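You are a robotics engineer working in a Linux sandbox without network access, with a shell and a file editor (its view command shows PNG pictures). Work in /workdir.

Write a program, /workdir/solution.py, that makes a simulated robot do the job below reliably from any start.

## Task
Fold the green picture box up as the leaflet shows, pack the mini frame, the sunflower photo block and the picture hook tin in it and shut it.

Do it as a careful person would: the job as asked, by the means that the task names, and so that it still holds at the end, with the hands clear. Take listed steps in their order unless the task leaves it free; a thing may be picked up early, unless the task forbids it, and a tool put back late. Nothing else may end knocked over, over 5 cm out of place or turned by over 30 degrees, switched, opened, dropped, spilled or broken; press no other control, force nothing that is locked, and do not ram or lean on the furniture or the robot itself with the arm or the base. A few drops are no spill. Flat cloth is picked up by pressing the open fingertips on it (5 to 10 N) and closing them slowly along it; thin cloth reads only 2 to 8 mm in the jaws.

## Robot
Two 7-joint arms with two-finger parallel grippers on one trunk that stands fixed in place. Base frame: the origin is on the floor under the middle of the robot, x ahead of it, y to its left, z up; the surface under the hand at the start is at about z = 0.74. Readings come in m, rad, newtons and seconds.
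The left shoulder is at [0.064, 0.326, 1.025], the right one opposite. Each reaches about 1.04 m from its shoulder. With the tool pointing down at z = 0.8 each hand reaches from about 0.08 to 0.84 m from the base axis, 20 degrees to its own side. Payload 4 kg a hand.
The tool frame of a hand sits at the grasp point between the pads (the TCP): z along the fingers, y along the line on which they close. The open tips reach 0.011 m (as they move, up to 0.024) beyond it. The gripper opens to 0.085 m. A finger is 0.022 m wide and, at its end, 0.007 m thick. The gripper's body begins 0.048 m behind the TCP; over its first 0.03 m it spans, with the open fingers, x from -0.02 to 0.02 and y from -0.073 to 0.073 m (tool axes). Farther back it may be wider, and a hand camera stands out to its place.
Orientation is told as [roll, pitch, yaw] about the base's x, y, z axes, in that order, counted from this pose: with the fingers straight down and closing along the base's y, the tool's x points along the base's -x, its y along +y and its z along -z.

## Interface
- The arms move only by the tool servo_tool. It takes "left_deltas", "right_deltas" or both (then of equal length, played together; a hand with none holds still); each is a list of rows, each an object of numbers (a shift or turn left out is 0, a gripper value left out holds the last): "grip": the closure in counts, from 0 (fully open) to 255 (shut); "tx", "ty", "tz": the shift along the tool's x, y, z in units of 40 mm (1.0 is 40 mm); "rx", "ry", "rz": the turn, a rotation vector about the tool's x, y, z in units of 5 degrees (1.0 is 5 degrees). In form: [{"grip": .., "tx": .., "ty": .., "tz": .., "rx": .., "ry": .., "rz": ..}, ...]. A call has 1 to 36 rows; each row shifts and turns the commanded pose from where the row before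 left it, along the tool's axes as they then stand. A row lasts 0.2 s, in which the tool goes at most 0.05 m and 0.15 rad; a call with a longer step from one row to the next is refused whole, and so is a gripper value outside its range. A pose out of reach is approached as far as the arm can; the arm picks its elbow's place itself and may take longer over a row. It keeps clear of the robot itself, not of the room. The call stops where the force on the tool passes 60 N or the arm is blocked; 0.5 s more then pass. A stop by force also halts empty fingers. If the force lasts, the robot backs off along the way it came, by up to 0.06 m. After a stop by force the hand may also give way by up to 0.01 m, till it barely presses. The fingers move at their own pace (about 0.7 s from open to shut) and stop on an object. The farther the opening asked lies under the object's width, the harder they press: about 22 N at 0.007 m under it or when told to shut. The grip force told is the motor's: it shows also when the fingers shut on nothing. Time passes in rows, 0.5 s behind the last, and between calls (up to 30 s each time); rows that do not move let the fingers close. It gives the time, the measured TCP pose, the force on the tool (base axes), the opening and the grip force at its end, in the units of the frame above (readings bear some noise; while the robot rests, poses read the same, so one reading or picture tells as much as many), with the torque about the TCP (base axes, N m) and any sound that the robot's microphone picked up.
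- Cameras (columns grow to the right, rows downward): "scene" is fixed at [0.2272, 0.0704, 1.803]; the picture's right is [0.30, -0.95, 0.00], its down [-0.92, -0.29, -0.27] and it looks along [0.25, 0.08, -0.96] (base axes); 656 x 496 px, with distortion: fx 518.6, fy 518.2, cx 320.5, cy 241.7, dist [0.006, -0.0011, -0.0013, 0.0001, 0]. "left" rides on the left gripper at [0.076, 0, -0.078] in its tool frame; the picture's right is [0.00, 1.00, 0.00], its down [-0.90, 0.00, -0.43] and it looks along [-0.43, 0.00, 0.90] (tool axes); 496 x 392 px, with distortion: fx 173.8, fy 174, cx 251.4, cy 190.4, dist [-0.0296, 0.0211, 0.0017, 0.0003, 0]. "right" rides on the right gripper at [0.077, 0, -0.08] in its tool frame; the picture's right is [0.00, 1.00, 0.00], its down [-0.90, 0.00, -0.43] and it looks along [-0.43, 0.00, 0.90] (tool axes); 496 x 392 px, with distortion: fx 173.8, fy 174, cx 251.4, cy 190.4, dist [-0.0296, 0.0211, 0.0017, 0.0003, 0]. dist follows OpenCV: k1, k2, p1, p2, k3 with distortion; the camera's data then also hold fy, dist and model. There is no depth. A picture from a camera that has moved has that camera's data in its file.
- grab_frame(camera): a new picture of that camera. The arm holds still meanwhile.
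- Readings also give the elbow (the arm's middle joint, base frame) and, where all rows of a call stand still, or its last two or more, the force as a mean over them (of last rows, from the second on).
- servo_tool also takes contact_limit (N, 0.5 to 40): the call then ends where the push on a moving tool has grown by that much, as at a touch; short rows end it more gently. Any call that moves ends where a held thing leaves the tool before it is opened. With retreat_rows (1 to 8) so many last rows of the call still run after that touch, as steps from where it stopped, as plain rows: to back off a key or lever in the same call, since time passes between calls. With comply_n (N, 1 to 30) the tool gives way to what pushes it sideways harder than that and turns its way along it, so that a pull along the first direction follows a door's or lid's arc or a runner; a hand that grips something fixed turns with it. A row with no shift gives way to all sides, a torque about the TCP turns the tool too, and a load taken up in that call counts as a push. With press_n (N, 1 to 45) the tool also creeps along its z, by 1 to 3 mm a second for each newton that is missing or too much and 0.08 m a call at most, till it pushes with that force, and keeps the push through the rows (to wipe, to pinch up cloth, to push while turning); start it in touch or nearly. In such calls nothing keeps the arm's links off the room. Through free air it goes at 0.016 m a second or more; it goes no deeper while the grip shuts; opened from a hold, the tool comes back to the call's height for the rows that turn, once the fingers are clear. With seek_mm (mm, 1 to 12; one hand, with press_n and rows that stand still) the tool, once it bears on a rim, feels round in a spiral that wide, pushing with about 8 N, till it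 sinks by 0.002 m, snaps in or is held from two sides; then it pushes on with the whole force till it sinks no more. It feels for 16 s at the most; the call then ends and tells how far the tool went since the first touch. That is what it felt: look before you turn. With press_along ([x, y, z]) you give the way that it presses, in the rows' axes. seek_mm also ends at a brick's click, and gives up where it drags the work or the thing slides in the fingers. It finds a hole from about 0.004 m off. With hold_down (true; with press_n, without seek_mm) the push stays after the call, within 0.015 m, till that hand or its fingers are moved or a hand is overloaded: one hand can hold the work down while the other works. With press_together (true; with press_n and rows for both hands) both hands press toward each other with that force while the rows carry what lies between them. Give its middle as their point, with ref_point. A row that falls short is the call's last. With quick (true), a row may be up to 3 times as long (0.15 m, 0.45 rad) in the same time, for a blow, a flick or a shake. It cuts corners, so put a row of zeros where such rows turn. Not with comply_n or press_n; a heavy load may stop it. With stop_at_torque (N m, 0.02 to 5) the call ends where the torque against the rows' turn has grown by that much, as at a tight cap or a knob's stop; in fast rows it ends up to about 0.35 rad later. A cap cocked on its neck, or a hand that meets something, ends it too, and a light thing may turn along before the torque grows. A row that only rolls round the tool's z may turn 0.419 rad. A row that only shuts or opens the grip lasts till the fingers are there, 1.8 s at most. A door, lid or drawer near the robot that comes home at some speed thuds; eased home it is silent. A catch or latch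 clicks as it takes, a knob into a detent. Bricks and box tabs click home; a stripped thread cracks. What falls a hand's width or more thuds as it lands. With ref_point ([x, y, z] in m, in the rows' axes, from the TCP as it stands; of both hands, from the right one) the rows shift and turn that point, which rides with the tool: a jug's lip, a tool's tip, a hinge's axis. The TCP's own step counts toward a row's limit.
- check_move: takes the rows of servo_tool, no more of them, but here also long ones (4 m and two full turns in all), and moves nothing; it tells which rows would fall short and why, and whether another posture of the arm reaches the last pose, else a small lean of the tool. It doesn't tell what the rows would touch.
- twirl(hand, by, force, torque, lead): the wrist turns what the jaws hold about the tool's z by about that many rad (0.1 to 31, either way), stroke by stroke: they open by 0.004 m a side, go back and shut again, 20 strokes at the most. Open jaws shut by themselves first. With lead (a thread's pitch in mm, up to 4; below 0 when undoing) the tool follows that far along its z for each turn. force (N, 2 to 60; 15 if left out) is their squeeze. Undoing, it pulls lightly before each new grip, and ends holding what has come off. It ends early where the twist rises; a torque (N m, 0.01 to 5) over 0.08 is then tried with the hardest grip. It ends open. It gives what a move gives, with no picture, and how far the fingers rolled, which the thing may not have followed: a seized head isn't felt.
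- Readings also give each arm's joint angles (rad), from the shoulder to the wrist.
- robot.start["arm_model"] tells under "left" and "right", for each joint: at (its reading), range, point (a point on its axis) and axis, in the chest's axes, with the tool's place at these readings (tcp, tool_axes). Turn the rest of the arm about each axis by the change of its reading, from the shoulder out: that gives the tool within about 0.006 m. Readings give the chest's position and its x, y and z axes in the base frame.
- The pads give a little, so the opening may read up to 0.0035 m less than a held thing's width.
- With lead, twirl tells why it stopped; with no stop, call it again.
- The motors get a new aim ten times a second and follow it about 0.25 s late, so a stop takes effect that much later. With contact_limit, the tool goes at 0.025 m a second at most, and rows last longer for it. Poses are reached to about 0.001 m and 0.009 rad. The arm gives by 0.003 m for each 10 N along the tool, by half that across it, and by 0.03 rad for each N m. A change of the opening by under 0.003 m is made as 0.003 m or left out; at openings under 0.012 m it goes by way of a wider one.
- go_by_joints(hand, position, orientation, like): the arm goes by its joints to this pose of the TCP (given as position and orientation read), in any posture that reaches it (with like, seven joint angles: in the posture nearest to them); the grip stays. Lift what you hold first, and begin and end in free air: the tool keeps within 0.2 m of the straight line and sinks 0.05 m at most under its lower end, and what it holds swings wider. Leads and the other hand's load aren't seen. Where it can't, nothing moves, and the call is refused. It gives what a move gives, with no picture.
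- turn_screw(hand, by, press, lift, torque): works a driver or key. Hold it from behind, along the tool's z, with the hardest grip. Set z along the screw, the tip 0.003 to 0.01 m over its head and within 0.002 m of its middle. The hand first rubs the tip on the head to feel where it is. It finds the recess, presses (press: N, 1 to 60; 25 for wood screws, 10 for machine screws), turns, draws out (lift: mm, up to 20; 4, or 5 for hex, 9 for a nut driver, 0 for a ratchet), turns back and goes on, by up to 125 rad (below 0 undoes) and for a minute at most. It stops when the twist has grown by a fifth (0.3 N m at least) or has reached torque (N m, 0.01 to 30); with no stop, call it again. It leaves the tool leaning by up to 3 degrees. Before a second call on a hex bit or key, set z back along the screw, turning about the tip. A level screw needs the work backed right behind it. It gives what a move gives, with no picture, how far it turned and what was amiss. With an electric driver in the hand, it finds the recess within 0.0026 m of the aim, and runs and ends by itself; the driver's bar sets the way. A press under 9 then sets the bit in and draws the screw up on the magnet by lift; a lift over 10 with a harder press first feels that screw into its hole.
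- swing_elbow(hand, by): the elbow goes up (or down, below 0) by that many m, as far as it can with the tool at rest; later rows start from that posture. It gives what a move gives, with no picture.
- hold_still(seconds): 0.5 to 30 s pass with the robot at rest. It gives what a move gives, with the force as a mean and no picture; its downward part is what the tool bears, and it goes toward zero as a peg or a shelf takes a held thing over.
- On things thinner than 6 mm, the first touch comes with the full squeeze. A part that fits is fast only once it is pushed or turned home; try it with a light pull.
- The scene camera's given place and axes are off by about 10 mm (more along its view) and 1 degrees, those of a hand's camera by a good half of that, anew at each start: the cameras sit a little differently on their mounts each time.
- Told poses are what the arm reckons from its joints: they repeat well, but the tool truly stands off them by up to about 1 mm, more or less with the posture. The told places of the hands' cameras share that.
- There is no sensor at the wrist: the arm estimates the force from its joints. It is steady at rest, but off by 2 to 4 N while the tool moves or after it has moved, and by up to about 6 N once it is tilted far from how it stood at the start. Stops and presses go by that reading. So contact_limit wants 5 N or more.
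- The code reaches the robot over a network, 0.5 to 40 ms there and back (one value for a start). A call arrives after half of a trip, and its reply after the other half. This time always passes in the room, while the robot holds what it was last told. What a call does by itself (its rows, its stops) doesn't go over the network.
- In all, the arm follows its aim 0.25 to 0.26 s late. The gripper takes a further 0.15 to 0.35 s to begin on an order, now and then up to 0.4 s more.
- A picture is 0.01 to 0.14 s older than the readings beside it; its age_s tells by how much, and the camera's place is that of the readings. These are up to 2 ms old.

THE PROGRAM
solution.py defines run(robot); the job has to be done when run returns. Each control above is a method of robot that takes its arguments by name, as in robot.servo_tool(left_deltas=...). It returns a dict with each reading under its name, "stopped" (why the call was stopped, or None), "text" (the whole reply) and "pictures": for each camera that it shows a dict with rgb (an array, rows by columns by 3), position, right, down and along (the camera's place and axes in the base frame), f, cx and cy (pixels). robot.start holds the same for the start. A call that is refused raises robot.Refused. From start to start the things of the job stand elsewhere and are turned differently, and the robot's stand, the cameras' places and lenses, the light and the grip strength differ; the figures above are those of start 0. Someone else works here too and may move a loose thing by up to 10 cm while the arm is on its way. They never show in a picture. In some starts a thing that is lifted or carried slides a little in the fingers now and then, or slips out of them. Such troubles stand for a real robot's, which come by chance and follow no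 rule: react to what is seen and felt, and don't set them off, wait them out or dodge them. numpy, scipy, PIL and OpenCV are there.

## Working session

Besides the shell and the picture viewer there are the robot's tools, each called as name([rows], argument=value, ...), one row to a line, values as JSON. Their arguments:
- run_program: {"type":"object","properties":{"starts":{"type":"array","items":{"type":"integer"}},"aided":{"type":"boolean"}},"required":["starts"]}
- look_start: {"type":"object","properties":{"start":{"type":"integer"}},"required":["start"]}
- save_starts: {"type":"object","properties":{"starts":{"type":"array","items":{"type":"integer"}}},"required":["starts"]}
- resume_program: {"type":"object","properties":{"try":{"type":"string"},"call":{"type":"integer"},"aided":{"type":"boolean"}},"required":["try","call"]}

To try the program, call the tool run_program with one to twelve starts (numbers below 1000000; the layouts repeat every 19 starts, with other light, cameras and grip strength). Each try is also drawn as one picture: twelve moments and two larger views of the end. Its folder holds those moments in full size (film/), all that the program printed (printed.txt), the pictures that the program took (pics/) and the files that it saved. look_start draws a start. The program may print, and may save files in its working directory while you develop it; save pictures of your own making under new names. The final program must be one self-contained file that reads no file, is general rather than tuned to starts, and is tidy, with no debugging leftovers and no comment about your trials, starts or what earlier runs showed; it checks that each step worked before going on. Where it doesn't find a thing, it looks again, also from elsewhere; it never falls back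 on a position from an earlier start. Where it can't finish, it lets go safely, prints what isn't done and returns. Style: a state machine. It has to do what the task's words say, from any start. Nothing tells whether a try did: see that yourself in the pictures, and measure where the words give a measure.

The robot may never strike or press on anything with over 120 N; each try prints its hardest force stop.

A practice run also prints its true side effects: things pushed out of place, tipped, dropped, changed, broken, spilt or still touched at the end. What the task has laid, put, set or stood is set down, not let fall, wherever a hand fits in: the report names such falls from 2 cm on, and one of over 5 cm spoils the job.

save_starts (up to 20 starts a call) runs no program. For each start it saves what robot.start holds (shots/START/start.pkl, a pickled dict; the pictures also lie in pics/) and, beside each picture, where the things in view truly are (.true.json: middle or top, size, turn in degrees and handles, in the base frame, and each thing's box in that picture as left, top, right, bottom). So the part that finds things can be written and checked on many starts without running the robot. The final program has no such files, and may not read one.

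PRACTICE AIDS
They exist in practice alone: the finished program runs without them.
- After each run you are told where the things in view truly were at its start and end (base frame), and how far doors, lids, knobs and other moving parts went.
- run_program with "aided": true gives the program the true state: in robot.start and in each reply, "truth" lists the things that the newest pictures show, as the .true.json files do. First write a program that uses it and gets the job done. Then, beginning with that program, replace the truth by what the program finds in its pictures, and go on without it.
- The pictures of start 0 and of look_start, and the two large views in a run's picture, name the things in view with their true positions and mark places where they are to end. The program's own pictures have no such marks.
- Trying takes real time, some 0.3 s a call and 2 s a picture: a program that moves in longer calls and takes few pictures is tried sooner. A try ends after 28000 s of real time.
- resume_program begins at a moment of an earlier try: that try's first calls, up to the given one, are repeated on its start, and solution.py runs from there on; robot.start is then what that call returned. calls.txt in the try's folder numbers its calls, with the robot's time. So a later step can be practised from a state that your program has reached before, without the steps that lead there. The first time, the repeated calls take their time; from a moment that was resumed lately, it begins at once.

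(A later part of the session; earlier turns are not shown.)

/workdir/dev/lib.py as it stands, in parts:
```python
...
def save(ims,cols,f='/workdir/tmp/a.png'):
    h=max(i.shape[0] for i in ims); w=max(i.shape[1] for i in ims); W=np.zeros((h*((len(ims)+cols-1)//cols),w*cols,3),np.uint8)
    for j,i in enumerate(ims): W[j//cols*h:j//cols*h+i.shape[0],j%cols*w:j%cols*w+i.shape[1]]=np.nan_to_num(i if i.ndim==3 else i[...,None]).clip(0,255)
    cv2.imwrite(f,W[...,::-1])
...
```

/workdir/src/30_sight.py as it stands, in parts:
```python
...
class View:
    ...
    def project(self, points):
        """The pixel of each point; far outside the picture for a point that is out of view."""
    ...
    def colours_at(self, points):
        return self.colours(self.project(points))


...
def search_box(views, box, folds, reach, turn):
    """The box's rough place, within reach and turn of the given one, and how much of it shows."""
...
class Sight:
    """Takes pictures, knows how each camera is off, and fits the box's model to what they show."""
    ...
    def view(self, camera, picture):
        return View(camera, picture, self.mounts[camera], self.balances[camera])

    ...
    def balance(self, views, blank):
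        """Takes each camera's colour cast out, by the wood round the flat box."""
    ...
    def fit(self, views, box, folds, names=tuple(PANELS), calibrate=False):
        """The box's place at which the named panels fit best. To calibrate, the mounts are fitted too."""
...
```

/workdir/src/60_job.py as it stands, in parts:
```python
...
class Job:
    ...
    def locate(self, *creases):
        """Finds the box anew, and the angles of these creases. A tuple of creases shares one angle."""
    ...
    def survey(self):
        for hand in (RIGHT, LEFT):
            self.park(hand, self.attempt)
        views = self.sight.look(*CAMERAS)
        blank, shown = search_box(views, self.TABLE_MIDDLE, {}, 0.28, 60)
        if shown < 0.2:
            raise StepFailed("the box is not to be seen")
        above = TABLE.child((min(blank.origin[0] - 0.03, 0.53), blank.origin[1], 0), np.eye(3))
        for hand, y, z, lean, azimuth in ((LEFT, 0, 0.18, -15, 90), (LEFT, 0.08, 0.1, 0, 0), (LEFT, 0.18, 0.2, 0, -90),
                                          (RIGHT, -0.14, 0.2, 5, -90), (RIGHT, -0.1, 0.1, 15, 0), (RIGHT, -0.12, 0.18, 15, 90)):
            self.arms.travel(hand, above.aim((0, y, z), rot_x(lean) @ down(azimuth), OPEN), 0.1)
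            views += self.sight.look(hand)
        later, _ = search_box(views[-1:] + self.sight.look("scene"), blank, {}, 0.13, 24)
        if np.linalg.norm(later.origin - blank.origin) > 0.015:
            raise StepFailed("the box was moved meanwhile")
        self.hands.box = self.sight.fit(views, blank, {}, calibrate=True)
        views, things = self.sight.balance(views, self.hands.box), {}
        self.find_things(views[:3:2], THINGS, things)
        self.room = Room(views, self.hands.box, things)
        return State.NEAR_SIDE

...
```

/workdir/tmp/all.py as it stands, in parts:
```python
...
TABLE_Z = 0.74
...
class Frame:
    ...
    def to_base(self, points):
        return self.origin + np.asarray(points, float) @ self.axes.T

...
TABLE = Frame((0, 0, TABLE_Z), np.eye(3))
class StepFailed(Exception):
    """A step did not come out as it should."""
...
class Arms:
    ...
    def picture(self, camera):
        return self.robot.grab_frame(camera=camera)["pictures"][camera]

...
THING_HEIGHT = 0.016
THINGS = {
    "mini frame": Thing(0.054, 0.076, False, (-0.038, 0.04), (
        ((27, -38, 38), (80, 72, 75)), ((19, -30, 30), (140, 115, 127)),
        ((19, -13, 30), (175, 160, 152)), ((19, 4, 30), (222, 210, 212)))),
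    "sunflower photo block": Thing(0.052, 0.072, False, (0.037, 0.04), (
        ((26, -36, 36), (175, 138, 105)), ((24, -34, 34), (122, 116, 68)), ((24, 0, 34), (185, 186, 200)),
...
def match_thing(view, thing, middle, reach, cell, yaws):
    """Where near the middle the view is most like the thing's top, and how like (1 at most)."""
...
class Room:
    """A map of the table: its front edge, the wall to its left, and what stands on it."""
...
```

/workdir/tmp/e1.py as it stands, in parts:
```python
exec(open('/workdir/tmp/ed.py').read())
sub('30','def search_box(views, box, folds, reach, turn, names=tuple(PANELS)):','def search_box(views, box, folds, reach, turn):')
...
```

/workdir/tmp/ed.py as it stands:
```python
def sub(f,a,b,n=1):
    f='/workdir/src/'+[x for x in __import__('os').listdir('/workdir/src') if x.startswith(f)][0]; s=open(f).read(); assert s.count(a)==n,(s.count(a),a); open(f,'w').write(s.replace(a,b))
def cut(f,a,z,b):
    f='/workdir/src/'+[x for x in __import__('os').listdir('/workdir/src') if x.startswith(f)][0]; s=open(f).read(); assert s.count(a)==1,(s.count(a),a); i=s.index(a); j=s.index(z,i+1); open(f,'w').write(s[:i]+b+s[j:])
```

```bash
cd /workdir && tail -40 runs/057_start21/trace.txt | cut -c1-200; ls runs/057_start21/pics | tail -20; ls runs/057_start29/pics | head -30
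```

```text
284 LOC 0.4794,0.1294,1.2 err 0.4,-1.6,-0.2
== PICK try 0 after call 284
285 676s pick:1604  |r -133.9,-284.1,75.9 F1,-2,1 g84.8
287 677s pick:1612  |r -133.9,-282.6,30.3 F1,-1,1 g71.9
288 678s pick:1613  |r -133.0,-282.5,10.8 F1,-1,2 g71.9
289 680s pick:1615  |r -132.9,-282.5,6.2 F1,-1,1 g52.1
== PUT_IN try 0 after call 289
290 684s put_in:1633  |r 37.9,38.5,76.2 F1,-1,2 g52.1
293 LOC 0.4789,0.1299,1.1 err -0.1,-1.1,-0.2
294 685s put_in:1636  |r 37.6,39.1,28.8 F0,-2,1 g52.1
295 687s put_in:1638  |r 37.8,39.0,9.3 F1,-2,-3 g52.1
296 688s put_in:1640  |r 37.9,38.8,8.7 F1,-1,-0 g60.1
297 690s put_in:1641  |r 0.1,-51.1,101.8 F1,-1,1 g84.8
== CHOOSE try 0 after call 298
299 694s choose:1586  |r 0.0,-50.8,199.8 F0,-1,1 g84.8
300 702s park:1407  |r -66.4,-349.6,319.7 F1,-1,2 g84.8
303 LOC 0.4800,0.1297,1.1 err 1.0,-1.4,0.0
!! none of them is to be seen
304 704s let_go:1367  |l -94.0,250.7,319.9 F0,-0,-1 g85.1
305 705s let_go:1368  |l -94.0,250.7,319.9 F1,-0,-1 g85.1
306 706s let_go:1367  |r -65.5,-349.7,319.7 F1,-1,2 g84.8
307 707s let_go:1368  |r -65.5,-349.7,319.7 F1,-1,2 g84.8
== CHOOSE try 1 after call 307
308 708s choose:1586  |r -65.5,-349.7,319.7 F1,-1,2 g84.8
309 710s park:1407  |r 23.3,-451.9,319.8 F0,-0,0 g84.8
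312 LOC 0.4801,0.1295,1.2 err 1.1,-1.6,0.1
!! none of them is to be seen
313 712s let_go:1367  |l -93.9,250.7,319.9 F0,-0,-1 g85.1
314 713s let_go:1368  |l -93.9,250.6,319.9 F0,-1,-2 g85.1
315 714s let_go:1367  |r 22.7,-451.5,319.9 F0,-0,1 g84.8
316 715s let_go:1368  |r 22.7,-451.5,319.9 F0,-1,0 g84.8
== CHOOSE try 2 after call 316
317 716s choose:1586  |r 22.7,-451.5,319.9 F0,-0,0 g84.8
318 718s park:1407  |r 114.9,-353.0,319.8 F-0,-1,0 g84.8
321 LOC 0.4799,0.1295,1.3 err 0.9,-1.5,0.2
!! none of them is to be seen
322 721s let_go:1367  |l -94.1,250.6,319.9 F1,-0,-1 g85.1
323 722s let_go:1368  |l -94.1,250.6,319.9 F1,-0,-1 g85.1
324 723s let_go:1367  |r 115.0,-353.1,320.3 F-0,-1,0 g84.8
325 724s let_go:1368  |r 115.0,-353.1,320.3 F-0,-1,0 g84.8
330_right.json
330_right.png
333_scene.json
333_scene.png
334_left.json
334_left.png
335_right.json
335_right.png
342_scene.json
342_scene.png
343_left.json
343_left.png
344_right.json
344_right.png
351_scene.json
351_scene.png
352_left.json
352_left.png
353_right.json
353_right.png
000_left.json
000_left.png
000_right.json
000_right.png
000_scene.json
000_scene.png
004_scene.json
004_scene.png
005_left.json
005_left.png
006_right.json
006_right.png
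009_left.json
009_left.png
011_left.json
011_left.png
014_left.json
014_left.png
016_right.json
016_right.png
019_right.json
019_right.png
021_right.json
021_right.png
022_scene.json
022_scene.png
031_scene.json
031_scene.png
032_left.json
032_left.png
```

```bash
cd /workdir && cat > tmp/m.py <<'E'
import sys,cv2,numpy as np
ims=[cv2.imread(p) for p in sys.argv[1:]]
h=max(i.shape[0] for i in ims)
ims=[np.pad(i,((0,h-i.shape[0]),(0,0),(0,0))) for i in ims]
rows=[np.hstack(ims[i:i+2]) for i in range(0,len(ims),2)]
w=max(r.shape[1] for r in rows)
cv2.imwrite('tmp/a.png',np.vstack([np.pad(r,((0,0),(0,w-r.shape[1]),(0,0))) for r in rows]))
E
python3 tmp/m.py runs/057_start21/pics/333_scene.png runs/057_start21/pics/335_right.png runs/057_start21/pics/342_scene.png runs/057_start21/pics/344_right.png; ls dev; head -30 dev/pose.py
```

```text
cheat.py
dry.py
dryjob.py
e1.py
e2.py
e3.py
fake.py
lib.py
locerr.sh
locs.py
meas.py
mont.py
pose.py
res.py
survey.py
tr.sh
x.py
x_first.py
import sys; ARGS=sys.argv[1:]; sys.argv=sys.argv[:1]
exec(open('/workdir/dev/locs.py').read()); rng=np.random.default_rng(0); measure_folds=lambda v,b,f,g:f
_s=search_box; SHOWN=[]
def search_box(*a): r=_s(*a); SHOWN.append(r[1]); return r
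for d in sorted(sum((glob.glob('runs/'+a) for a in ARGS),[])):
    seen=Counter(); o=''; SHOWN.clear()
    for c in cases(d):
        seen[c['state']]+=1
        if seen[c['state']]>3: continue
        tb=Frame(*(c['true'][0] or c['after'][0]))
        for k in (0,1):
            j=Job.__new__(Job); j.sight=c['S']; j.sight.look=lambda *a:c['views']; a=rng.uniform(0,360); j.hands=Hands(None,moved(Frame(*c['before'][0]),k*.08*cos(a),k*.08*sin(a),k*rng.uniform(-15,15))); j.folds=c['before'][1]
            try: j.locate(*c['creases'])
            except StepFailed: o+=f" {c['call']}:unseen"; continue
            e=np.r_[tb.to_local(j.hands.box.origin)[:2]*1000,j.hands.box.yaw-tb.yaw]
            if np.hypot(*e[:2])>2.3+k or abs(e[2])>.9+k/2: o+=f" {c['call']}{'m'*k}{c['state'][:7]}:{e[0]:.0f},{e[1]:.0f},{e[2]:.1f}"
    print(d[5:],f'shown>={min(SHOWN):.2f}',o,flush=True)
```

View /workdir/tmp/a.png

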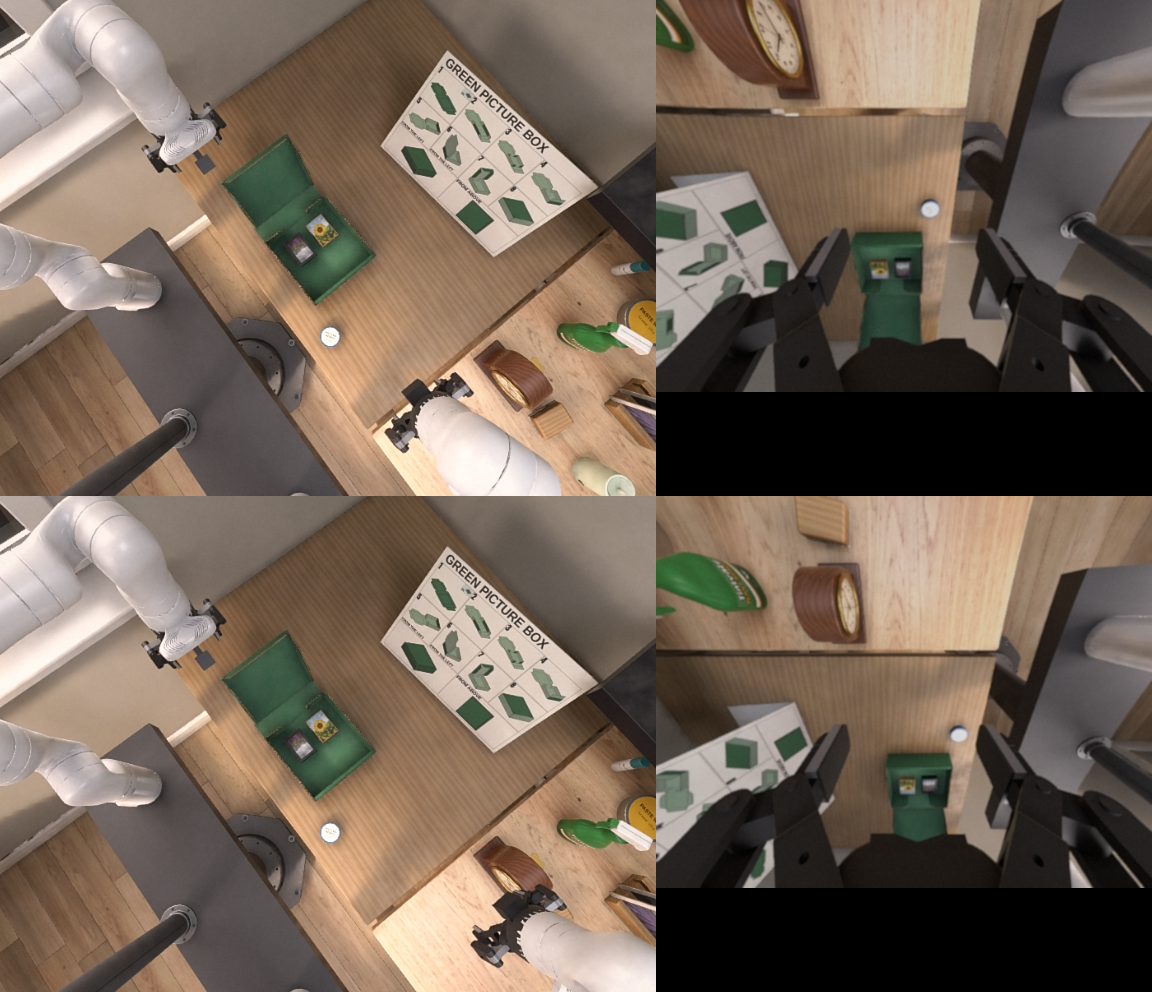

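```bash
cd /workdir && cat dev/locs.py dev/survey.py | head -80; ls shots | wc -l; ls shots | head -50 | tr '\n' ' '; ls runs | tail -40 | tr '\n' ' '
```

```text
# loads the recorded locate() calls with views and best-known true folds
exec(open('/workdir/dev/lib.py').read())
exec(''.join(l for l in open('/workdir/src/90_dev.py') if l.startswith(('TN =','SH ='))))
def cases(d):
    P=pickle.load(open(d+'/pics.pkl','rb')); L=pickle.load(open(d+'/locs.pkl','rb')); ST=pickle.load(open(d+'/states.pkl','rb')); LOG=pickle.load(open(d+'/log.pkl','rb'))
    S=Sight(None); S.mounts=ST[-1][2]['mounts']; S.balances=ST[-1][2]['balances']
    tl=[(p[0],{k:v['now'] for k,v in p[4].items() if 'now' in v}) for p in P]+[(l[0],{t['name'].replace('green picture box ',''):t['now'] for t in l[1].get('truth',[]) or [] if 'now' in t}) for l in LOG]
    tl.sort(key=lambda e:e[0])
    for l in L:
        ps=P[l['pics'][0]:l['pics'][1]]; c0=ps[0][0]; tf={}; fresh=set()
        for k,v in TN.items():
            now=[t[v] for c,t in tl if c0<=c<=l['call'] and v in t]; nxt=[t[v] for c,t in tl if c>l['call'] and v in t]; prv=[t[v] for c,t in tl if c<c0 and v in t]
            if now: tf[k]=now[-1]; fresh.add(k)
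            elif prv and (prv[-1]<110 or not nxt): tf[k]=prv[-1]
            else: tf[k]=nxt[0] if nxt else 0
        yield dict(l,views=[S.view(p[1],p[3]) for p in ps],tf=tf,fresh=fresh,S=S,run=os.path.basename(d),state=[s[0] for s in ST if s[1]<l['call']][-1],readings=ps[0][5])
if __name__=='__main__' and len(sys.argv)>1 and sys.argv[0].endswith('locs.py'):
    for d in sorted(glob.glob('runs/'+sys.argv[1]+'*')):
        for c in cases(d):
            n=list(dict.fromkeys(sum((x if isinstance(x,tuple) else (x,) for x in c['creases']),())))
            if n: print(c['run'],c['call'],c['state'],' '.join(f"{SH[TN[k]]}={c['after'][1][k]:.0f}/{c['tf'][k]:.0f}{'' if k in c['fresh'] else '?'}" for k in n))

def experiment(robot):
    j = Job(robot); JOB.append(j); a = j.arms
    QUIET[0] = True
    READY = {LEFT: TABLE.aim((0.38, 0.38, 0.32), down(-90), OPEN), RIGHT: TABLE.aim((0.42, -0.22, 0.32), down(-90), OPEN)}
    for h in (RIGHT, LEFT): a.go_by_joints(h, READY[h])
    for c in ('scene', LEFT, RIGHT): a.picture(c)
    x, y, _ = truebox().origin
    F = TABLE.child((min(x - 0.03, 0.53), y, 0), np.eye(3))
    for h, poses in ((LEFT, ((0.18, 0.2, 0, -90), (0.08, 0.1, 0, 0), (0.0, 0.18, -15, 90))), (RIGHT, ((-0.14, 0.2, 5, -90), (-0.1, 0.1, 15, 0), (-0.12, 0.18, 15, 90)))):
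        for y, z, lean, az in poses:
            a.travel(h, F.aim((0, y, z), rot_x(lean) @ down(az), OPEN), 0.1); a.picture(h)
        if h == LEFT: a.travel(h, READY[h], 0.1)
19
0 1 10 11 12 13 14 15 16 17 18 2 3 4 5 6 7 8 9 042_start0 043_start0 044_start0 045_start0 046_start0 047_start0 048_start0 049_start0 050_start0 051_start0 052_start0 053_start1 053_start2 053_start3 053_start4 053_start5 053_start6 054_start0 054_start12 054_start14 054_start4 054_start5 054_start9 055_start0 056_start13 056_start15 056_start17 056_start2 056_start3 056_start4 056_start5 056_start9 057_start20 057_start21 057_start24 057_start26 057_start27 057_start28 057_start29 057_start30 
```

```bash
cd /workdir && cat dev/lib.py; cat > dev/things.py <<'E'
import sys; ARGS=sys.argv[1:]; sys.argv=sys.argv[:1]
exec(open('/workdir/dev/lib.py').read())
def data():
    for d in sorted(sum((glob.glob('runs/'+a) for a in ARGS),[])):
        P=pickle.load(open(d+'/pics.pkl','rb')); ST=pickle.load(open(d+'/states.pkl','rb'))
        S=Sight(None); S.mounts=ST[-1][2]['mounts']; S.balances=ST[-1][2]['balances']
        seen=Counter()
        for n,cam,wh,pic,now,rd in P:
            st=[s[0] for s in ST if s[1]<n][-1]
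            if st not in ('SURVEY','CHOOSE','PICK','PUT_IN') or cam=='left': continue
            if st=='PUT_IN' and not wh.startswith('put_in'): continue
            seen[st,cam]+=1
            if st=='SURVEY' and seen[st,cam]>1: continue
            if seen[st,cam]>3: continue
            yield d[5:],n,st,cam,S.view(cam,pic),now
if __name__=='__main__':
    R=[]
    for d,n,st,cam,v,now in data():
        for name,t in THINGS.items():
            mid=TABLE.to_base((0.58,-0.02,0))
            place,_=match_thing(v,t,mid,0.41,0.003,range(0,360,90 if t.round else 15)); pg,lg=match_thing(v,t,place.origin,0.06,0.001,place.yaw+np.arange(-10,11,2))
            lt=e=eg=np.nan
            if name in now:
                c=np.array(now[name]['centre']); c[2]=TABLE_Z
                place,_=match_thing(v,t,c,0.06,0.003,range(0,360,90 if t.round else 15)); p,lt=match_thing(v,t,place.origin,0.06,0.001,place.yaw+np.arange(-10,11,2))
                e=np.linalg.norm(p.origin-c); eg=np.linalg.norm(pg.origin-c)
            R.append((d,n,st,cam,name,lt,e,lg,eg))
    pickle.dump(R,open('tmp/things.pkl','wb'))
    for name in THINGS:
        for key in (('scene',('SURVEY','CHOOSE')),('right',('SURVEY','CHOOSE')),('right',('PICK',)),('right',('PUT_IN',))):
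            r=[x for x in R if x[4]==name and x[3]==key[0] and x[2] in key[1]]
            t=np.array([x[5] for x in r if x[6]<0.015]); f=np.array([x[7] for x in r if not x[8]<0.02]+[0])
            print(name[:6],key,len(t),'true',np.percentile(t,[0,5,25,50]).round(2),'false',np.sort(f)[-3:].round(2))
E
time python3 dev/things.py '057_*' '056_*'
```

```text
import glob,pickle,sys,time,json
exec(compile(''.join(open(f).read() for f in sorted(glob.glob('/workdir/src/[0-8]*.py'))),'/workdir/tmp/all.py','exec'))
open('/workdir/tmp/all.py','w').write(''.join(open(f).read() for f in sorted(glob.glob('/workdir/src/[0-8]*.py'))))
np.set_printoptions(precision=2,suppress=True,linewidth=200)
POSES=pickle.load(open('/workdir/tmp/poses.pkl','rb'))
def overlay(v,box,folds,k=2,clear=False):
    im=cv2.resize(v.picture['rgb'],None,fx=k,fy=k,interpolation=cv2.INTER_CUBIC); fr=panel_frames(box,folds)
    for n in PANELS:
        r=visible_rim(v,fr,n)
        for p,c in zip(v.project(fr[n].to_base(r.points)),r.clear):
            if np.abs(p).max()<2000 and (c or not clear): cv2.circle(im,tuple(int(x) for x in np.round((p+.5)*k-.5)),1,(255,0,0) if c else (255,255,0),-1)
    return im
def save(ims,cols,f='/workdir/tmp/a.png'):
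    h=max(i.shape[0] for i in ims); w=max(i.shape[1] for i in ims); W=np.zeros((h*((len(ims)+cols-1)//cols),w*cols,3),np.uint8)
    for j,i in enumerate(ims): W[j//cols*h:j//cols*h+i.shape[0],j%cols*w:j%cols*w+i.shape[1]]=np.nan_to_num(i if i.ndim==3 else i[...,None]).clip(0,255)
    cv2.imwrite(f,W[...,::-1])
import os
def calibrated(d,n=9):
    P=pickle.load(open(d+'/pics.pkl','rb')); S=Sight(None); f='/workdir/tmp/cal_'+os.path.basename(d)+'.pkl'
    if not os.path.exists(f):
        V=[S.view(p[1],p[3]) for p in P[:n]]
        b,sc=S.search(V[:3],TABLE.child((0.55,0.15,0),np.eye(3)),{},0.28,60); b,_=S.fit(V,b,{},(16,8,4,2),True)
        pickle.dump((S.mounts,b.origin,b.axes),open(f,'wb'))
    S.mounts,o,a=pickle.load(open(f,'rb'))
    S.balance([S.view(p[1],p[3]) for p in P[:n]],Frame(o,a))
    return S,Frame(o,a),[S.view(p[1],p[3]) for p in P],P
mini f ('scene', ('SURVEY', 'CHOOSE')) 44 true [0.4  0.86 0.89 0.9 ] false [0.63 0.64 0.91]
mini f ('right', ('SURVEY', 'CHOOSE')) 52 true [0.83 0.84 0.86 0.88] false [0]
mini f ('right', ('PICK',)) 14 true [0.62 0.75 0.83 0.85] false [0.63 0.63 0.66]
mini f ('right', ('PUT_IN',)) 35 true [0.81 0.82 0.87 0.88] false [0]
sunflo ('scene', ('SURVEY', 'CHOOSE')) 49 true [0.76 0.85 0.88 0.9 ] false [0.58 0.63 0.89]
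sunflo ('right', ('SURVEY', 'CHOOSE')) 52 true [0.45 0.79 0.83 0.88] false [0.   0.56]
sunflo ('right', ('PICK',)) 19 true [0.86 0.88 0.89 0.89] false [0.54 0.56 0.58]
sunflo ('right', ('PUT_IN',)) 24 true [0.35 0.82 0.88 0.89] false [0.5 0.5 0.5]
pictur ('scene', ('SURVEY', 'CHOOSE')) 51 true [0.48 0.67 0.84 0.88] false [0.   0.55 0.75]
pictur ('right', ('SURVEY', 'CHOOSE')) 52 true [0.52 0.55 0.75 0.78] false [0.   0.53 0.57]
pictur ('right', ('PICK',)) 21 true [0.66 0.7  0.83 0.86] false [0.52 0.52 0.53]
pictur ('right', ('PUT_IN',)) 11 true [0.88 0.88 0.88 0.88] false [0.56 0.56 0.56]
real	7m31.524s
user	7m30.649s
sys	0m0.576s
```

```bash
cd /workdir && cat > tmp/t1.py <<'E'
import sys; sys.argv=['x','057_*','056_*']
src=open('dev/things.py').read().split("if __name__")[0]; exec(src)
R=pickle.load(open('tmp/things.pkl','rb'))
low={(r[0],r[1],r[4]):r for r in R if r[5]<0.78 or (not r[8]<0.02 and r[7]>0.65)}
for r in low.values(): print(r[:5],np.round(r[5:],3))
ims=[]; ALL=[]
for d,n,st,cam,v,now in data():
    for name in THINGS:
        if name in now:
            c=np.array(now[name]['centre']); c[2]=TABLE_Z+THING_HEIGHT
            x,y=0.001*np.mgrid[-60:61,-60:61]; col=v.colours_at(c+np.stack([x,y,0*x],-1))
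            ALL.append((d,n,st,cam,name,col,now[name]['yaw']))
            if (d,n,name) in low:
                im=cv2.resize(np.nan_to_num(col).clip(0,255).astype(np.uint8),None,fx=1.2,fy=1.2); cv2.putText(im,f"{d[-2:]} {n} {cam[0]} {low[d,n,name][5]:.2f}",(2,12),0,0.4,(255,255,0),1); ims.append(im)
pickle.dump(ALL,open('tmp/patches.pkl','wb'))
save(ims,8)
E
python3 tmp/t1.py
```

```text
('056_start13', 243, 'PICK', 'right', 'sunflower photo block') [0.28 0.04 0.5  0.51]
('056_start13', 243, 'PICK', 'right', 'picture hook tin') [-0.    0.16  0.51  0.29]
('056_start13', 255, 'PUT_IN', 'right', 'sunflower photo block') [0.37 0.08 0.47 0.46]
('056_start13', 255, 'PUT_IN', 'right', 'picture hook tin') [-0.    0.16  0.55  0.47]
('056_start13', 262, 'PICK', 'right', 'mini frame') [-0.    0.16  0.6   0.48]
('056_start13', 274, 'PUT_IN', 'right', 'picture hook tin') [-0.    0.16  0.55  0.47]
('056_start13', 281, 'PICK', 'right', 'mini frame') [-0.    0.16  0.61  0.27]
('056_start13', 281, 'PICK', 'right', 'sunflower photo block') [0.   0.16 0.54 0.38]
('056_start15', 5, 'SURVEY', 'right', 'picture hook tin') [0.77 0.   0.77 0.  ]
('056_start15', 266, 'CHOOSE', 'right', 'picture hook tin') [0.77 0.   0.77 0.  ]
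('056_start15', 268, 'PICK', 'right', 'sunflower photo block') [0.24 0.05 0.36 0.62]
('056_start15', 268, 'PICK', 'right', 'picture hook tin') [0.66 0.   0.66 0.  ]
('056_start15', 280, 'PUT_IN', 'right', 'sunflower photo block') [0.34 0.11 0.47 0.51]
('056_start15', 280, 'PUT_IN', 'right', 'picture hook tin') [0.49 0.06 0.56 0.37]
('056_start15', 285, 'CHOOSE', 'right', 'picture hook tin') [0.77 0.   0.77 0.  ]
('056_start15', 287, 'PICK', 'right', 'mini frame') [-0.    0.16  0.6   0.58]
('056_start15', 301, 'CHOOSE', 'right', 'picture hook tin') [0.74 0.   0.74 0.  ]
('056_start15', 303, 'PICK', 'right', 'mini frame') [-0.    0.16  0.6   0.5 ]
('056_start15', 329, 'PUT_IN', 'right', 'picture hook tin') [0.49 0.07 0.56 0.37]
('056_start17', 239, 'CHOOSE', 'right', 'picture hook tin') [0.75 0.   0.75 0.  ]
('056_start17', 241, 'PICK', 'right', 'sunflower photo block') [0.   0.16 0.46 0.35]
('056_start17', 241, 'PICK', 'right', 'picture hook tin') [0.7 0.  0.7 0. ]
('056_start17', 253, 'PUT_IN', 'right', 'sunflower photo block') [0.34 0.11 0.47 0.46]
('056_start17', 253, 'PUT_IN', 'right', 'picture hook tin') [-0.    0.16  0.55  0.43]
('056_start17', 260, 'PICK', 'right', 'mini frame') [-0.    0.16  0.61  0.19]
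('056_start17', 260, 'PICK', 'right', 'picture hook tin') [0.49 0.11 0.46 0.19]
('056_start17', 272, 'PUT_IN', 'right', 'picture hook tin') [-0.    0.16  0.55  0.44]
('056_start17', 279, 'PICK', 'right', 'mini frame') [0.62 0.04 0.6  0.19]
('056_start17', 279, 'PICK', 'right', 'sunflower photo block') [0.36 0.03 0.5  0.33]
('056_start2', 5, 'SURVEY', 'right', 'picture hook tin') [0.77 0.   0.77 0.  ]
('056_start3', 239, 'PICK', 'right', 'sunflower photo block') [0.   0.16 0.53 0.61]
('056_start3', 239, 'PICK', 'right', 'picture hook tin') [-0.    0.16  0.52  0.29]
('056_start3', 251, 'PUT_IN', 'right', 'sunflower photo block') [0.35 0.   0.48 0.52]
('056_start3', 251, 'PUT_IN', 'right', 'picture hook tin') [-0.    0.16  0.55  0.52]
('056_start3', 258, 'PICK', 'right', 'mini frame') [0.44 0.08 0.62 0.17]
('056_start3', 270, 'PUT_IN', 'right', 'picture hook tin') [-0.    0.16  0.55  0.52]
('056_start3', 277, 'PICK', 'right', 'mini frame') [0.19 0.1  0.6  0.54]
('056_start3', 277, 'PICK', 'right', 'sunflower photo block') [0.29 0.14 0.46 0.59]
('056_start4', 5, 'SURVEY', 'right', 'picture hook tin') [0.75 0.   0.75 0.  ]
('056_start4', 246, 'CHOOSE', 'right', 'picture hook tin') [0.75 0.   0.75 0.  ]
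('056_start4', 248, 'PICK', 'right', 'picture hook tin') [-0.    0.16  0.53  0.33]
('056_start4', 260, 'PUT_IN', 'right', 'sunflower photo block') [0.   0.16 0.49 0.4 ]
('056_start4', 260, 'PUT_IN', 'right', 'picture hook tin') [-0.    0.16  0.55  0.48]
('056_start4', 263, 'CHOOSE', 'scene', 'mini frame') [0.52 0.04 0.63 0.49]
('056_start4', 265, 'CHOOSE', 'right', 'picture hook tin') [0.75 0.   0.75 0.  ]
('056_start4', 267, 'PICK', 'right', 'mini frame') [-0.    0.16  0.63  0.54]
('056_start4', 279, 'PUT_IN', 'right', 'picture hook tin') [-0.    0.16  0.55  0.47]
('056_start4', 282, 'CHOOSE', 'scene', 'mini frame') [0.51 0.04 0.63 0.49]
('056_start4', 282, 'CHOOSE', 'scene', 'sunflower photo block') [0.76 0.   0.76 0.  ]
('056_start4', 284, 'CHOOSE', 'right', 'sunflower photo block') [0.77 0.01 0.77 0.01]
('056_start4', 284, 'CHOOSE', 'right', 'picture hook tin') [0.74 0.   0.74 0.  ]
('056_start4', 286, 'PICK', 'right', 'mini frame') [-0.    0.16  0.57  0.47]
('056_start4', 286, 'PICK', 'right', 'sunflower photo block') [0.   0.16 0.53 0.45]
('056_start5', 5, 'SURVEY', 'right', 'picture hook tin') [0.64 0.   0.64 0.  ]
('056_start9', 3, 'SURVEY', 'scene', 'sunflower photo block') [0.45 0.07 0.63 0.27]
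('056_start9', 3, 'SURVEY', 'scene', 'picture hook tin') [0.48 0.   0.55 0.17]
('057_start20', 3, 'SURVEY', 'scene', 'mini frame') [0.46 0.04 0.61 0.19]
('057_start20', 5, 'SURVEY', 'right', 'picture hook tin') [0.78 0.   0.78 0.  ]
('057_start20', 236, 'CHOOSE', 'scene', 'mini frame') [0.48 0.05 0.61 0.19]
('057_start20', 238, 'CHOOSE', 'right', 'picture hook tin') [0.77 0.   0.77 0.  ]
('057_start20', 240, 'PICK', 'right', 'picture hook tin') [0.23 0.06 0.52 0.17]
('057_start20', 252, 'PUT_IN', 'right', 'sunflower photo block') [0.31 0.07 0.46 0.19]
('057_start20', 252, 'PUT_IN', 'right', 'picture hook tin') [-0.    0.16  0.56  0.39]
('057_start20', 257, 'CHOOSE', 'right', 'picture hook tin') [0.77 0.   0.77 0.  ]
('057_start20', 259, 'PICK', 'right', 'mini frame') [0.39 0.11 0.59 0.27]
('057_start20', 259, 'PICK', 'right', 'picture hook tin') [0.28 0.14 0.44 0.52]
('057_start20', 271, 'PUT_IN', 'right', 'picture hook tin') [-0.    0.16  0.54  0.39]
('057_start20', 276, 'CHOOSE', 'right', 'picture hook tin') [0.77 0.   0.77 0.  ]
('057_start20', 278, 'PICK', 'right', 'mini frame') [0.45 0.02 0.56 0.18]
('057_start20', 278, 'PICK', 'right', 'sunflower photo block') [0.4  0.07 0.5  0.21]
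('057_start21', 3, 'SURVEY', 'scene', 'picture hook tin') [0.68 0.   0.68 0.  ]
('057_start21', 5, 'SURVEY', 'right', 'picture hook tin') [0.56 0.   0.56 0.  ]
('057_start21', 263, 'CHOOSE', 'scene', 'picture hook tin') [0.67 0.   0.67 0.  ]
('057_start21', 265, 'CHOOSE', 'right', 'picture hook tin') [0.56 0.   0.56 0.  ]
('057_start21', 267, 'PICK', 'right', 'sunflower photo block') [0.43 0.05 0.47 0.14]
('057_start21', 267, 'PICK', 'right', 'picture hook tin') [0.45 0.07 0.51 0.29]
('057_start21', 279, 'PUT_IN', 'right', 'sunflower photo block') [0.42 0.12 0.46 0.4 ]
('057_start21', 279, 'PUT_IN', 'right', 'picture hook tin') [0.42 0.08 0.55 0.22]
('057_start21', 282, 'CHOOSE', 'scene', 'picture hook tin') [0.67 0.   0.67 0.  ]
('057_start21', 284, 'CHOOSE', 'right', 'picture hook tin') [0.55 0.   0.55 0.  ]
('057_start21', 286, 'PICK', 'right', 'mini frame') [-0.    0.16  0.51  0.34]
('057_start21', 298, 'PUT_IN', 'right', 'picture hook tin') [0.41 0.08 0.54 0.22]
('057_start21', 301, 'CHOOSE', 'scene', 'picture hook tin') [0.67 0.   0.67 0.  ]
('057_start21', 303, 'CHOOSE', 'right', 'picture hook tin') [0.55 0.   0.57 0.22]
('057_start24', 242, 'CHOOSE', 'right', 'picture hook tin') [0.78 0.   0.78 0.  ]
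('057_start24', 244, 'PICK', 'right', 'picture hook tin') [0.28 0.06 0.5  0.22]
('057_start24', 256, 'PUT_IN', 'right', 'sunflower photo block') [0.26 0.12 0.46 0.45]
('057_start24', 256, 'PUT_IN', 'right', 'picture hook tin') [-0.    0.16  0.52  0.41]
('057_start24', 263, 'PICK', 'right', 'mini frame') [-0.    0.16  0.6   0.43]
('057_start24', 275, 'CHOOSE', 'right', 'sunflower photo block') [0.45 0.   0.56 0.22]
('057_start24', 275, 'CHOOSE', 'right', 'picture hook tin') [0.77 0.   0.77 0.  ]
('057_start24', 277, 'PICK', 'right', 'mini frame') [-0.    0.16  0.59  0.43]
('057_start24', 289, 'PUT_IN', 'right', 'picture hook tin') [-0.    0.16  0.53  0.41]
('057_start26', 5, 'SURVEY', 'right', 'picture hook tin') [0.67 0.   0.67 0.  ]
('057_start26', 244, 'CHOOSE', 'right', 'picture hook tin') [0.71 0.   0.71 0.  ]
('057_start26', 246, 'PICK', 'right', 'sunflower photo block') [0.03 0.11 0.56 0.35]
('057_start26', 258, 'PUT_IN', 'right', 'sunflower photo block') [0.39 0.04 0.5  0.47]
('057_start26', 261, 'CHOOSE', 'scene', 'mini frame') [0.41 0.03 0.64 0.32]
('057_start26', 263, 'CHOOSE', 'right', 'picture hook tin') [0.7 0.  0.7 0. ]
('057_start26', 265, 'PICK', 'right', 'mini frame') [0.25 0.13 0.66 0.2 ]
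('057_start26', 265, 'PICK', 'right', 'picture hook tin') [0.47 0.05 0.47 0.05]
('057_start26', 277, 'PUT_IN', 'right', 'picture hook tin') [0.48 0.07 0.56 0.3 ]
('057_start26', 280, 'CHOOSE', 'scene', 'mini frame') [0.4  0.01 0.64 0.32]
('057_start26', 280, 'CHOOSE', 'scene', 'sunflower photo block') [0.4  0.06 0.58 0.38]
('057_start26', 282, 'CHOOSE', 'right', 'picture hook tin') [0.68 0.   0.68 0.  ]
('057_start26', 284, 'PICK', 'right', 'mini frame') [-0.    0.16  0.59  0.31]
('057_start26', 284, 'PICK', 'right', 'sunflower photo block') [0.   0.16 0.58 0.79]
('057_start27', 243, 'PICK', 'right', 'picture hook tin') [0.17 0.1  0.52 0.23]
('057_start27', 255, 'CHOOSE', 'right', 'picture hook tin') [0.52 0.   0.54 0.26]
('057_start27', 257, 'PICK', 'right', 'picture hook tin') [0.18 0.14 0.52 0.26]
('057_start27', 269, 'PUT_IN', 'right', 'sunflower photo block') [0.28 0.02 0.5  0.4 ]
('057_start27', 269, 'PUT_IN', 'right', 'picture hook tin') [0.53 0.07 0.54 0.43]
('057_start27', 276, 'PICK', 'right', 'mini frame') [0.42 0.07 0.63 0.3 ]
('057_start27', 276, 'PICK', 'right', 'picture hook tin') [0.28 0.06 0.47 0.37]
('057_start27', 305, 'PUT_IN', 'right', 'picture hook tin') [0.47 0.07 0.54 0.43]
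('057_start28', 3, 'SURVEY', 'scene', 'mini frame') [0.41 0.09 0.51 0.13]
('057_start28', 3, 'SURVEY', 'scene', 'picture hook tin') [0.62 0.   0.62 0.  ]
('057_start28', 236, 'CHOOSE', 'scene', 'mini frame') [0.41 0.09 0.62 0.16]
('057_start28', 240, 'PICK', 'right', 'sunflower photo block') [0.43 0.04 0.52 0.06]
('057_start28', 240, 'PICK', 'right', 'picture hook tin') [0.34 0.06 0.5  0.18]
('057_start28', 252, 'PUT_IN', 'right', 'sunflower photo block') [0.42 0.03 0.5  0.28]
('057_start28', 252, 'PUT_IN', 'right', 'picture hook tin') [0.5  0.09 0.53 0.23]
('057_start28', 259, 'PICK', 'right', 'mini frame') [0.27 0.16 0.51 0.45]
('057_start28', 271, 'PUT_IN', 'right', 'picture hook tin') [0.48 0.09 0.54 0.29]
('057_start28', 278, 'PICK', 'right', 'mini frame') [0.62 0.01 0.62 0.01]
('057_start28', 278, 'PICK', 'right', 'sunflower photo block') [0.45 0.03 0.48 0.29]
('057_start29', 3, 'SURVEY', 'scene', 'mini frame') [0.91 0.02 0.91 0.02]
('057_start29', 3, 'SURVEY', 'scene', 'sunflower photo block') [0.89 0.02 0.89 0.02]
('057_start29', 3, 'SURVEY', 'scene', 'picture hook tin') [0.75 0.02 0.75 0.02]
('057_start30', 247, 'PICK', 'right', 'sunflower photo block') [0.42 0.05 0.54 0.39]
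('057_start30', 247, 'PICK', 'right', 'picture hook tin') [0.34 0.06 0.51 0.15]
('057_start30', 259, 'PUT_IN', 'right', 'sunflower photo block') [0.   0.16 0.45 0.28]
('057_start30', 259, 'PUT_IN', 'right', 'picture hook tin') [-0.    0.16  0.55  0.4 ]
('057_start30', 266, 'PICK', 'right', 'mini frame') [-0.    0.16  0.59  0.4 ]
('057_start30', 278, 'PUT_IN', 'right', 'picture hook tin') [-0.    0.16  0.55  0.4 ]
('057_start30', 285, 'PICK', 'right', 'mini frame') [-0.    0.16  0.62  0.53]
('057_start30', 285, 'PICK', 'right', 'sunflower photo block') [0.   0.16 0.53 0.41]
```

View /workdir/tmp/a.png

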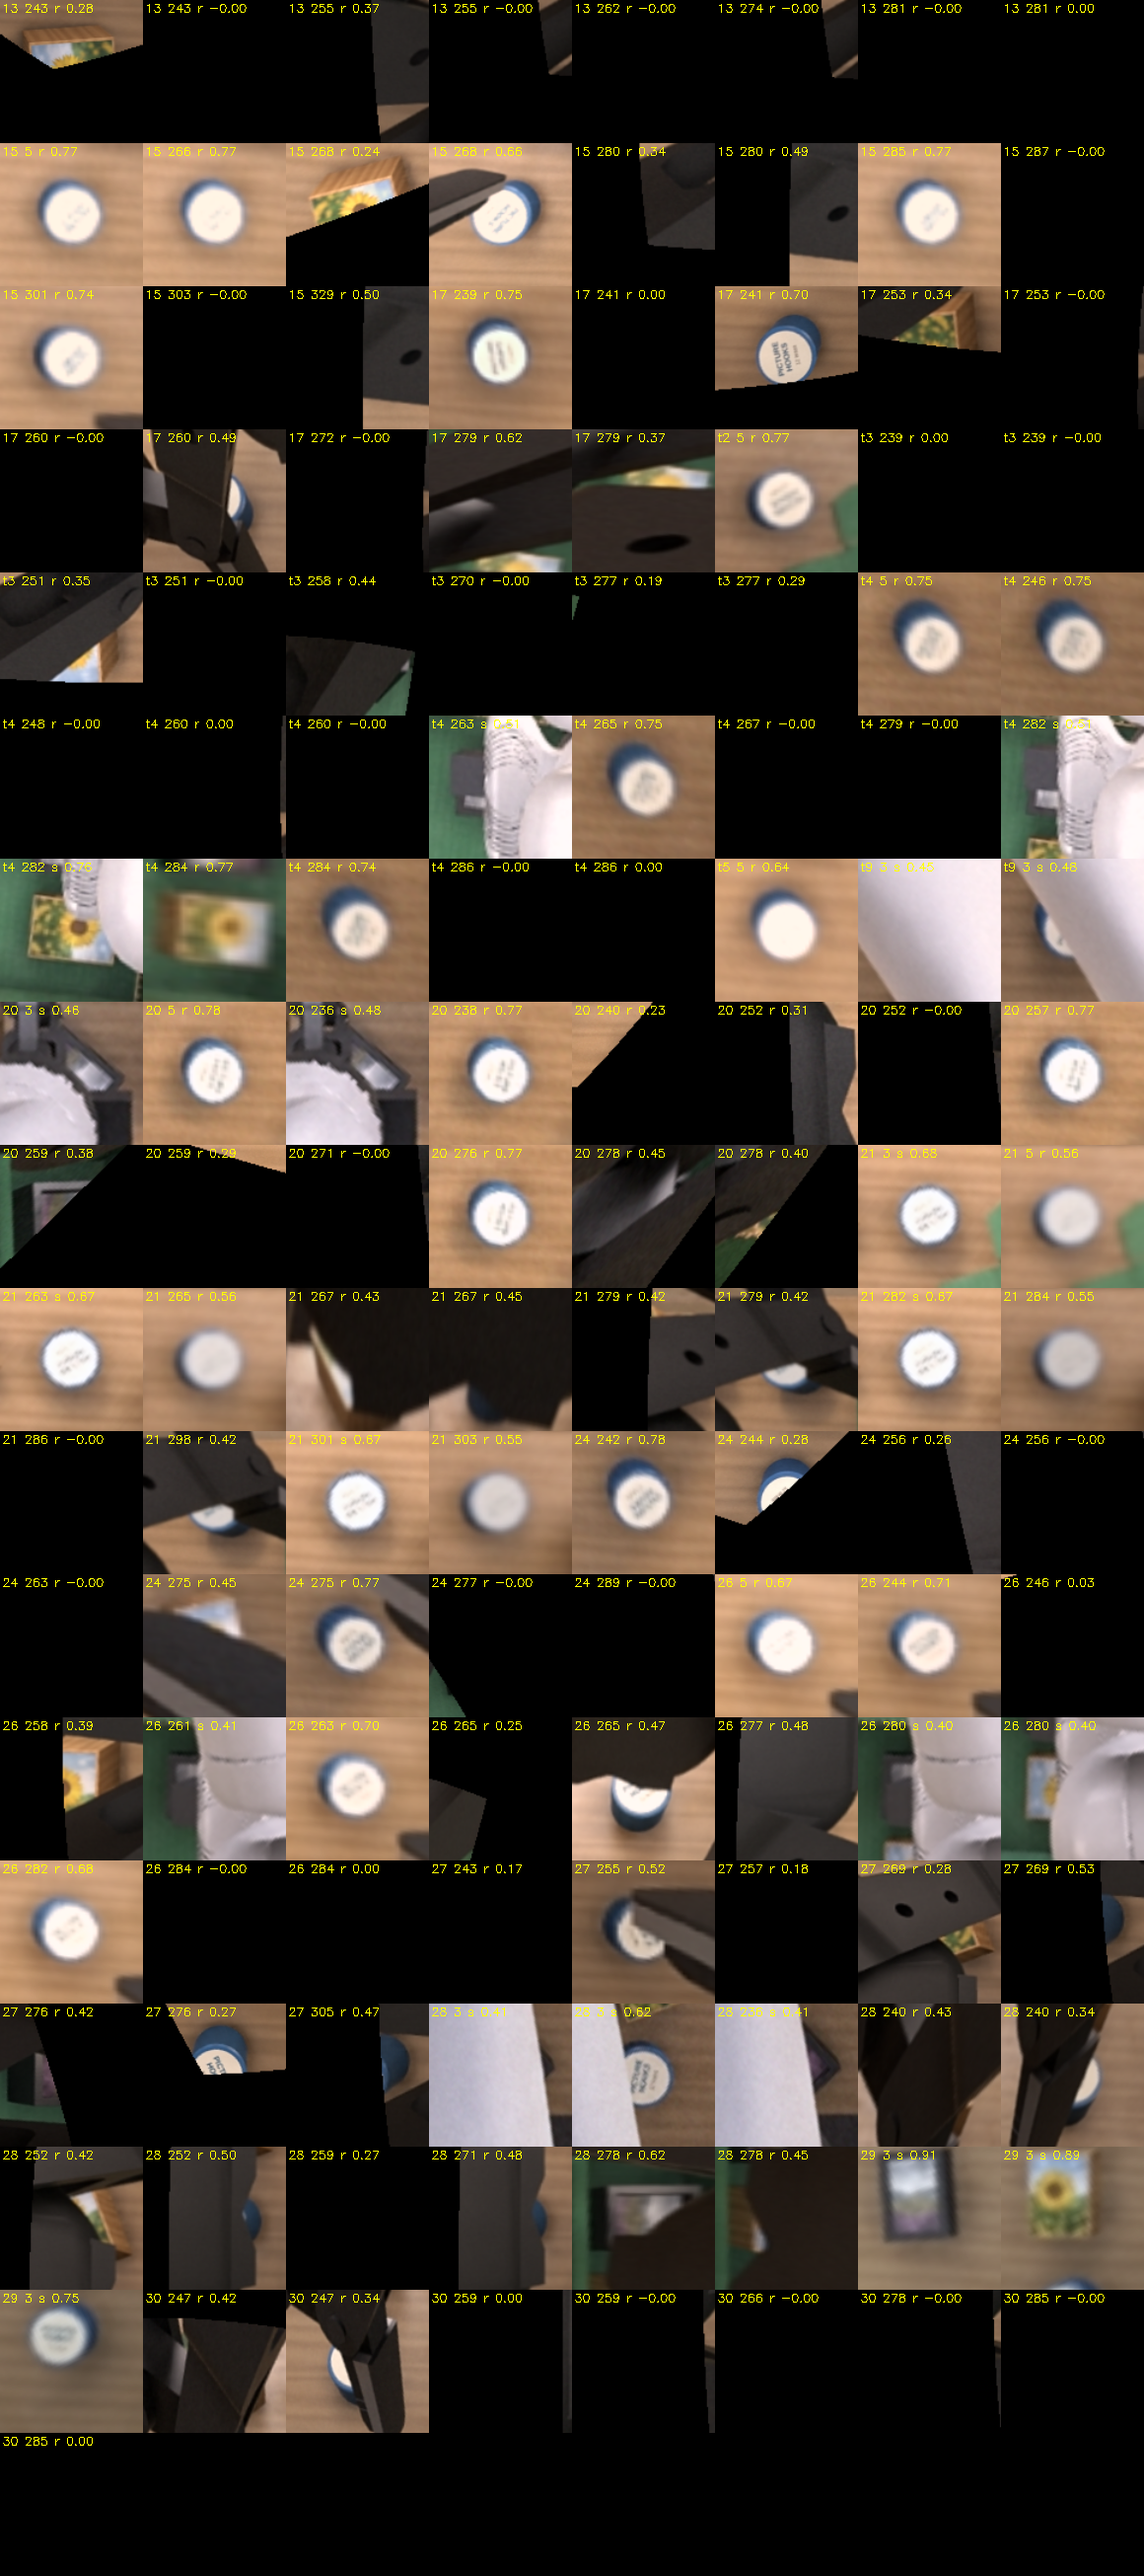

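```bash
cd /workdir && cat > tmp/e.py <<'E'
exec(open('/workdir/tmp/ed.py').read())
cut('60','''        later, _ = search_box(views[-1:]''','''        views, things = self.sight.balance''','''        blank = self.hands.box = self.sight.fit(views, blank, {}, calibrate=True)
        self.locate()
        if np.linalg.norm(self.hands.box.origin - blank.origin) > 0.012:
            raise StepFailed("the box was moved meanwhile")
''')
sub('60','self.sight.balance(views, self.hands.box), {}','self.sight.balance(views, blank), {}')
sub('60','Room(views, self.hands.box, things)','Room(views, blank, things)')
E
python3 tmp/e.py; sed -n '/def survey/,/NEAR_SIDE/p' src/60_job.py | tail -12
cat > tmp/t2.py <<'E'
import sys; sys.argv=['x','057_*','056_*','054_*']
exec(open('dev/things.py').read().split("if __name__")[0])
D=[(d,n,st,cam,v,now) for d,n,st,cam,v,now in data() if d!='057_start29']
import random; random.seed(0)
name='picture hook tin'; base=THINGS[name]
R={(r[0],r[1]):r for r in pickle.load(open('tmp/things.pkl','rb')) if r[4]==name}
POS=[x for x in D if (x[0],x[1]) in R and R[x[0],x[1]][6]<0.008 and (x[0][-2:],x[1]) not in (('15',268),('t9',3),('27',255),('28',3),('17',241))]
NEG=random.sample([x for x in D if x[2] in('SURVEY','CHOOSE')],24)+random.sample([x for x in D if x[2] not in('SURVEY','CHOOSE')],12)
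V={'old':base.sketch,
 'soft':(((25.5,(0,0)),(120,130,152)),((22,(0,0)),(247,234,224)),((14,-3,12),(225,214,208))),
 'soft-notext':(((25.5,(0,0)),(120,130,152)),((22,(0,0)),(240,228,220))),
 'wide':(((27,(0,0)),(125,128,145)),((22.5,(0,0)),(240,230,224))),
 'wide2':(((28,(0,0)),(135,130,140)),((22.5,(0,0)),(240,230,224))),
 'wood':(((31,(0,0)),(165,128,105)),((26.5,(0,0)),(110,115,138)),((22,(0,0)),(240,228,220))),
}
for k,s in V.items():
    t=base._replace(sketch=s); T=[]; F=[]
    for d,n,st,cam,v,now in POS:
        c=np.array(now[name]['centre']); c[2]=TABLE_Z
        p,l=match_thing(v,t,c,0.05,0.001,range(0,360,90) if len(s[-1][0])==3 else [0]); T.append((l,np.linalg.norm(p.origin-c),st=='PUT_IN',st=='PICK'))
    for d,n,st,cam,v,now in NEG:
        keep=v.rgb.copy()
        if name in now:
            px=v.project(np.array(now[name]['centre'])); r=0.04*v.picture['f']/np.linalg.norm(v.eye.origin-now[name]['centre'])*1.5
            cv2.circle(v.rgb,(int(px[0]),int(px[1])),int(r),(150,117,90),-1)
        place,_=match_thing(v,t,TABLE.to_base((0.58,-0.02,0)),0.41,0.003,range(0,360,90) if len(s[-1][0])==3 else [0]); F.append(match_thing(v,t,place.origin,0.06,0.001,[place.yaw])[1]); v.rgb=keep
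    T=np.array(T); print(k,'true',np.sort(T[:,0])[[0,3,6,10,20,60]].round(2),'inbox',T[T[:,2]>0,0].min().round(2),'pick',T[T[:,3]>0,0].min().round(2),'pickerr',T[T[:,3]>0,1].max().round(4),'false',np.sort(F)[-4:].round(2),flush=True)
E
time python3 tmp/t2.py
```

```text
        for hand, y, z, lean, azimuth in ((LEFT, 0, 0.18, -15, 90), (LEFT, 0.08, 0.1, 0, 0), (LEFT, 0.18, 0.2, 0, -90),
                                          (RIGHT, -0.14, 0.2, 5, -90), (RIGHT, -0.1, 0.1, 15, 0), (RIGHT, -0.12, 0.18, 15, 90)):
            self.arms.travel(hand, above.aim((0, y, z), rot_x(lean) @ down(azimuth), OPEN), 0.1)
            views += self.sight.look(hand)
        blank = self.hands.box = self.sight.fit(views, blank, {}, calibrate=True)
        self.locate()
        if np.linalg.norm(self.hands.box.origin - blank.origin) > 0.012:
            raise StepFailed("the box was moved meanwhile")
        views, things = self.sight.balance(views, blank), {}
        self.find_things(views[:3:2], THINGS, things)
        self.room = Room(views, blank, things)
        return State.NEAR_SIDE
old true [0.55 0.56 0.67 0.68 0.77 0.83] inbox 0.88 pick 0.79 pickerr 0.0022 false [0.59 0.59 0.59 0.6 ]
soft true [0.59 0.61 0.7  0.73 0.77 0.82] inbox 0.8 pick 0.81 pickerr 0.0022 false [0.56 0.57 0.58 0.59]
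soft-notext true [0.6  0.62 0.7  0.73 0.77 0.82] inbox 0.79 pick 0.8 pickerr 0.0022 false [0.59 0.6  0.61 0.62]
wide true [0.65 0.68 0.69 0.7  0.73 0.79] inbox 0.65 pick 0.69 pickerr 0.0022 false [0.65 0.66 0.68 0.7 ]
wide2 true [0.54 0.55 0.56 0.59 0.7  0.77] inbox 0.54 pick 0.59 pickerr 0.0022 false [0.68 0.68 0.72 0.73]
wood true [0.32 0.34 0.35 0.42 0.61 0.77] inbox 0.32 pick 0.63 pickerr 0.0028 false [0.69 0.69 0.7  0.7 ]
real	0m32.843s
user	0m31.604s
sys	0m1.299s
```

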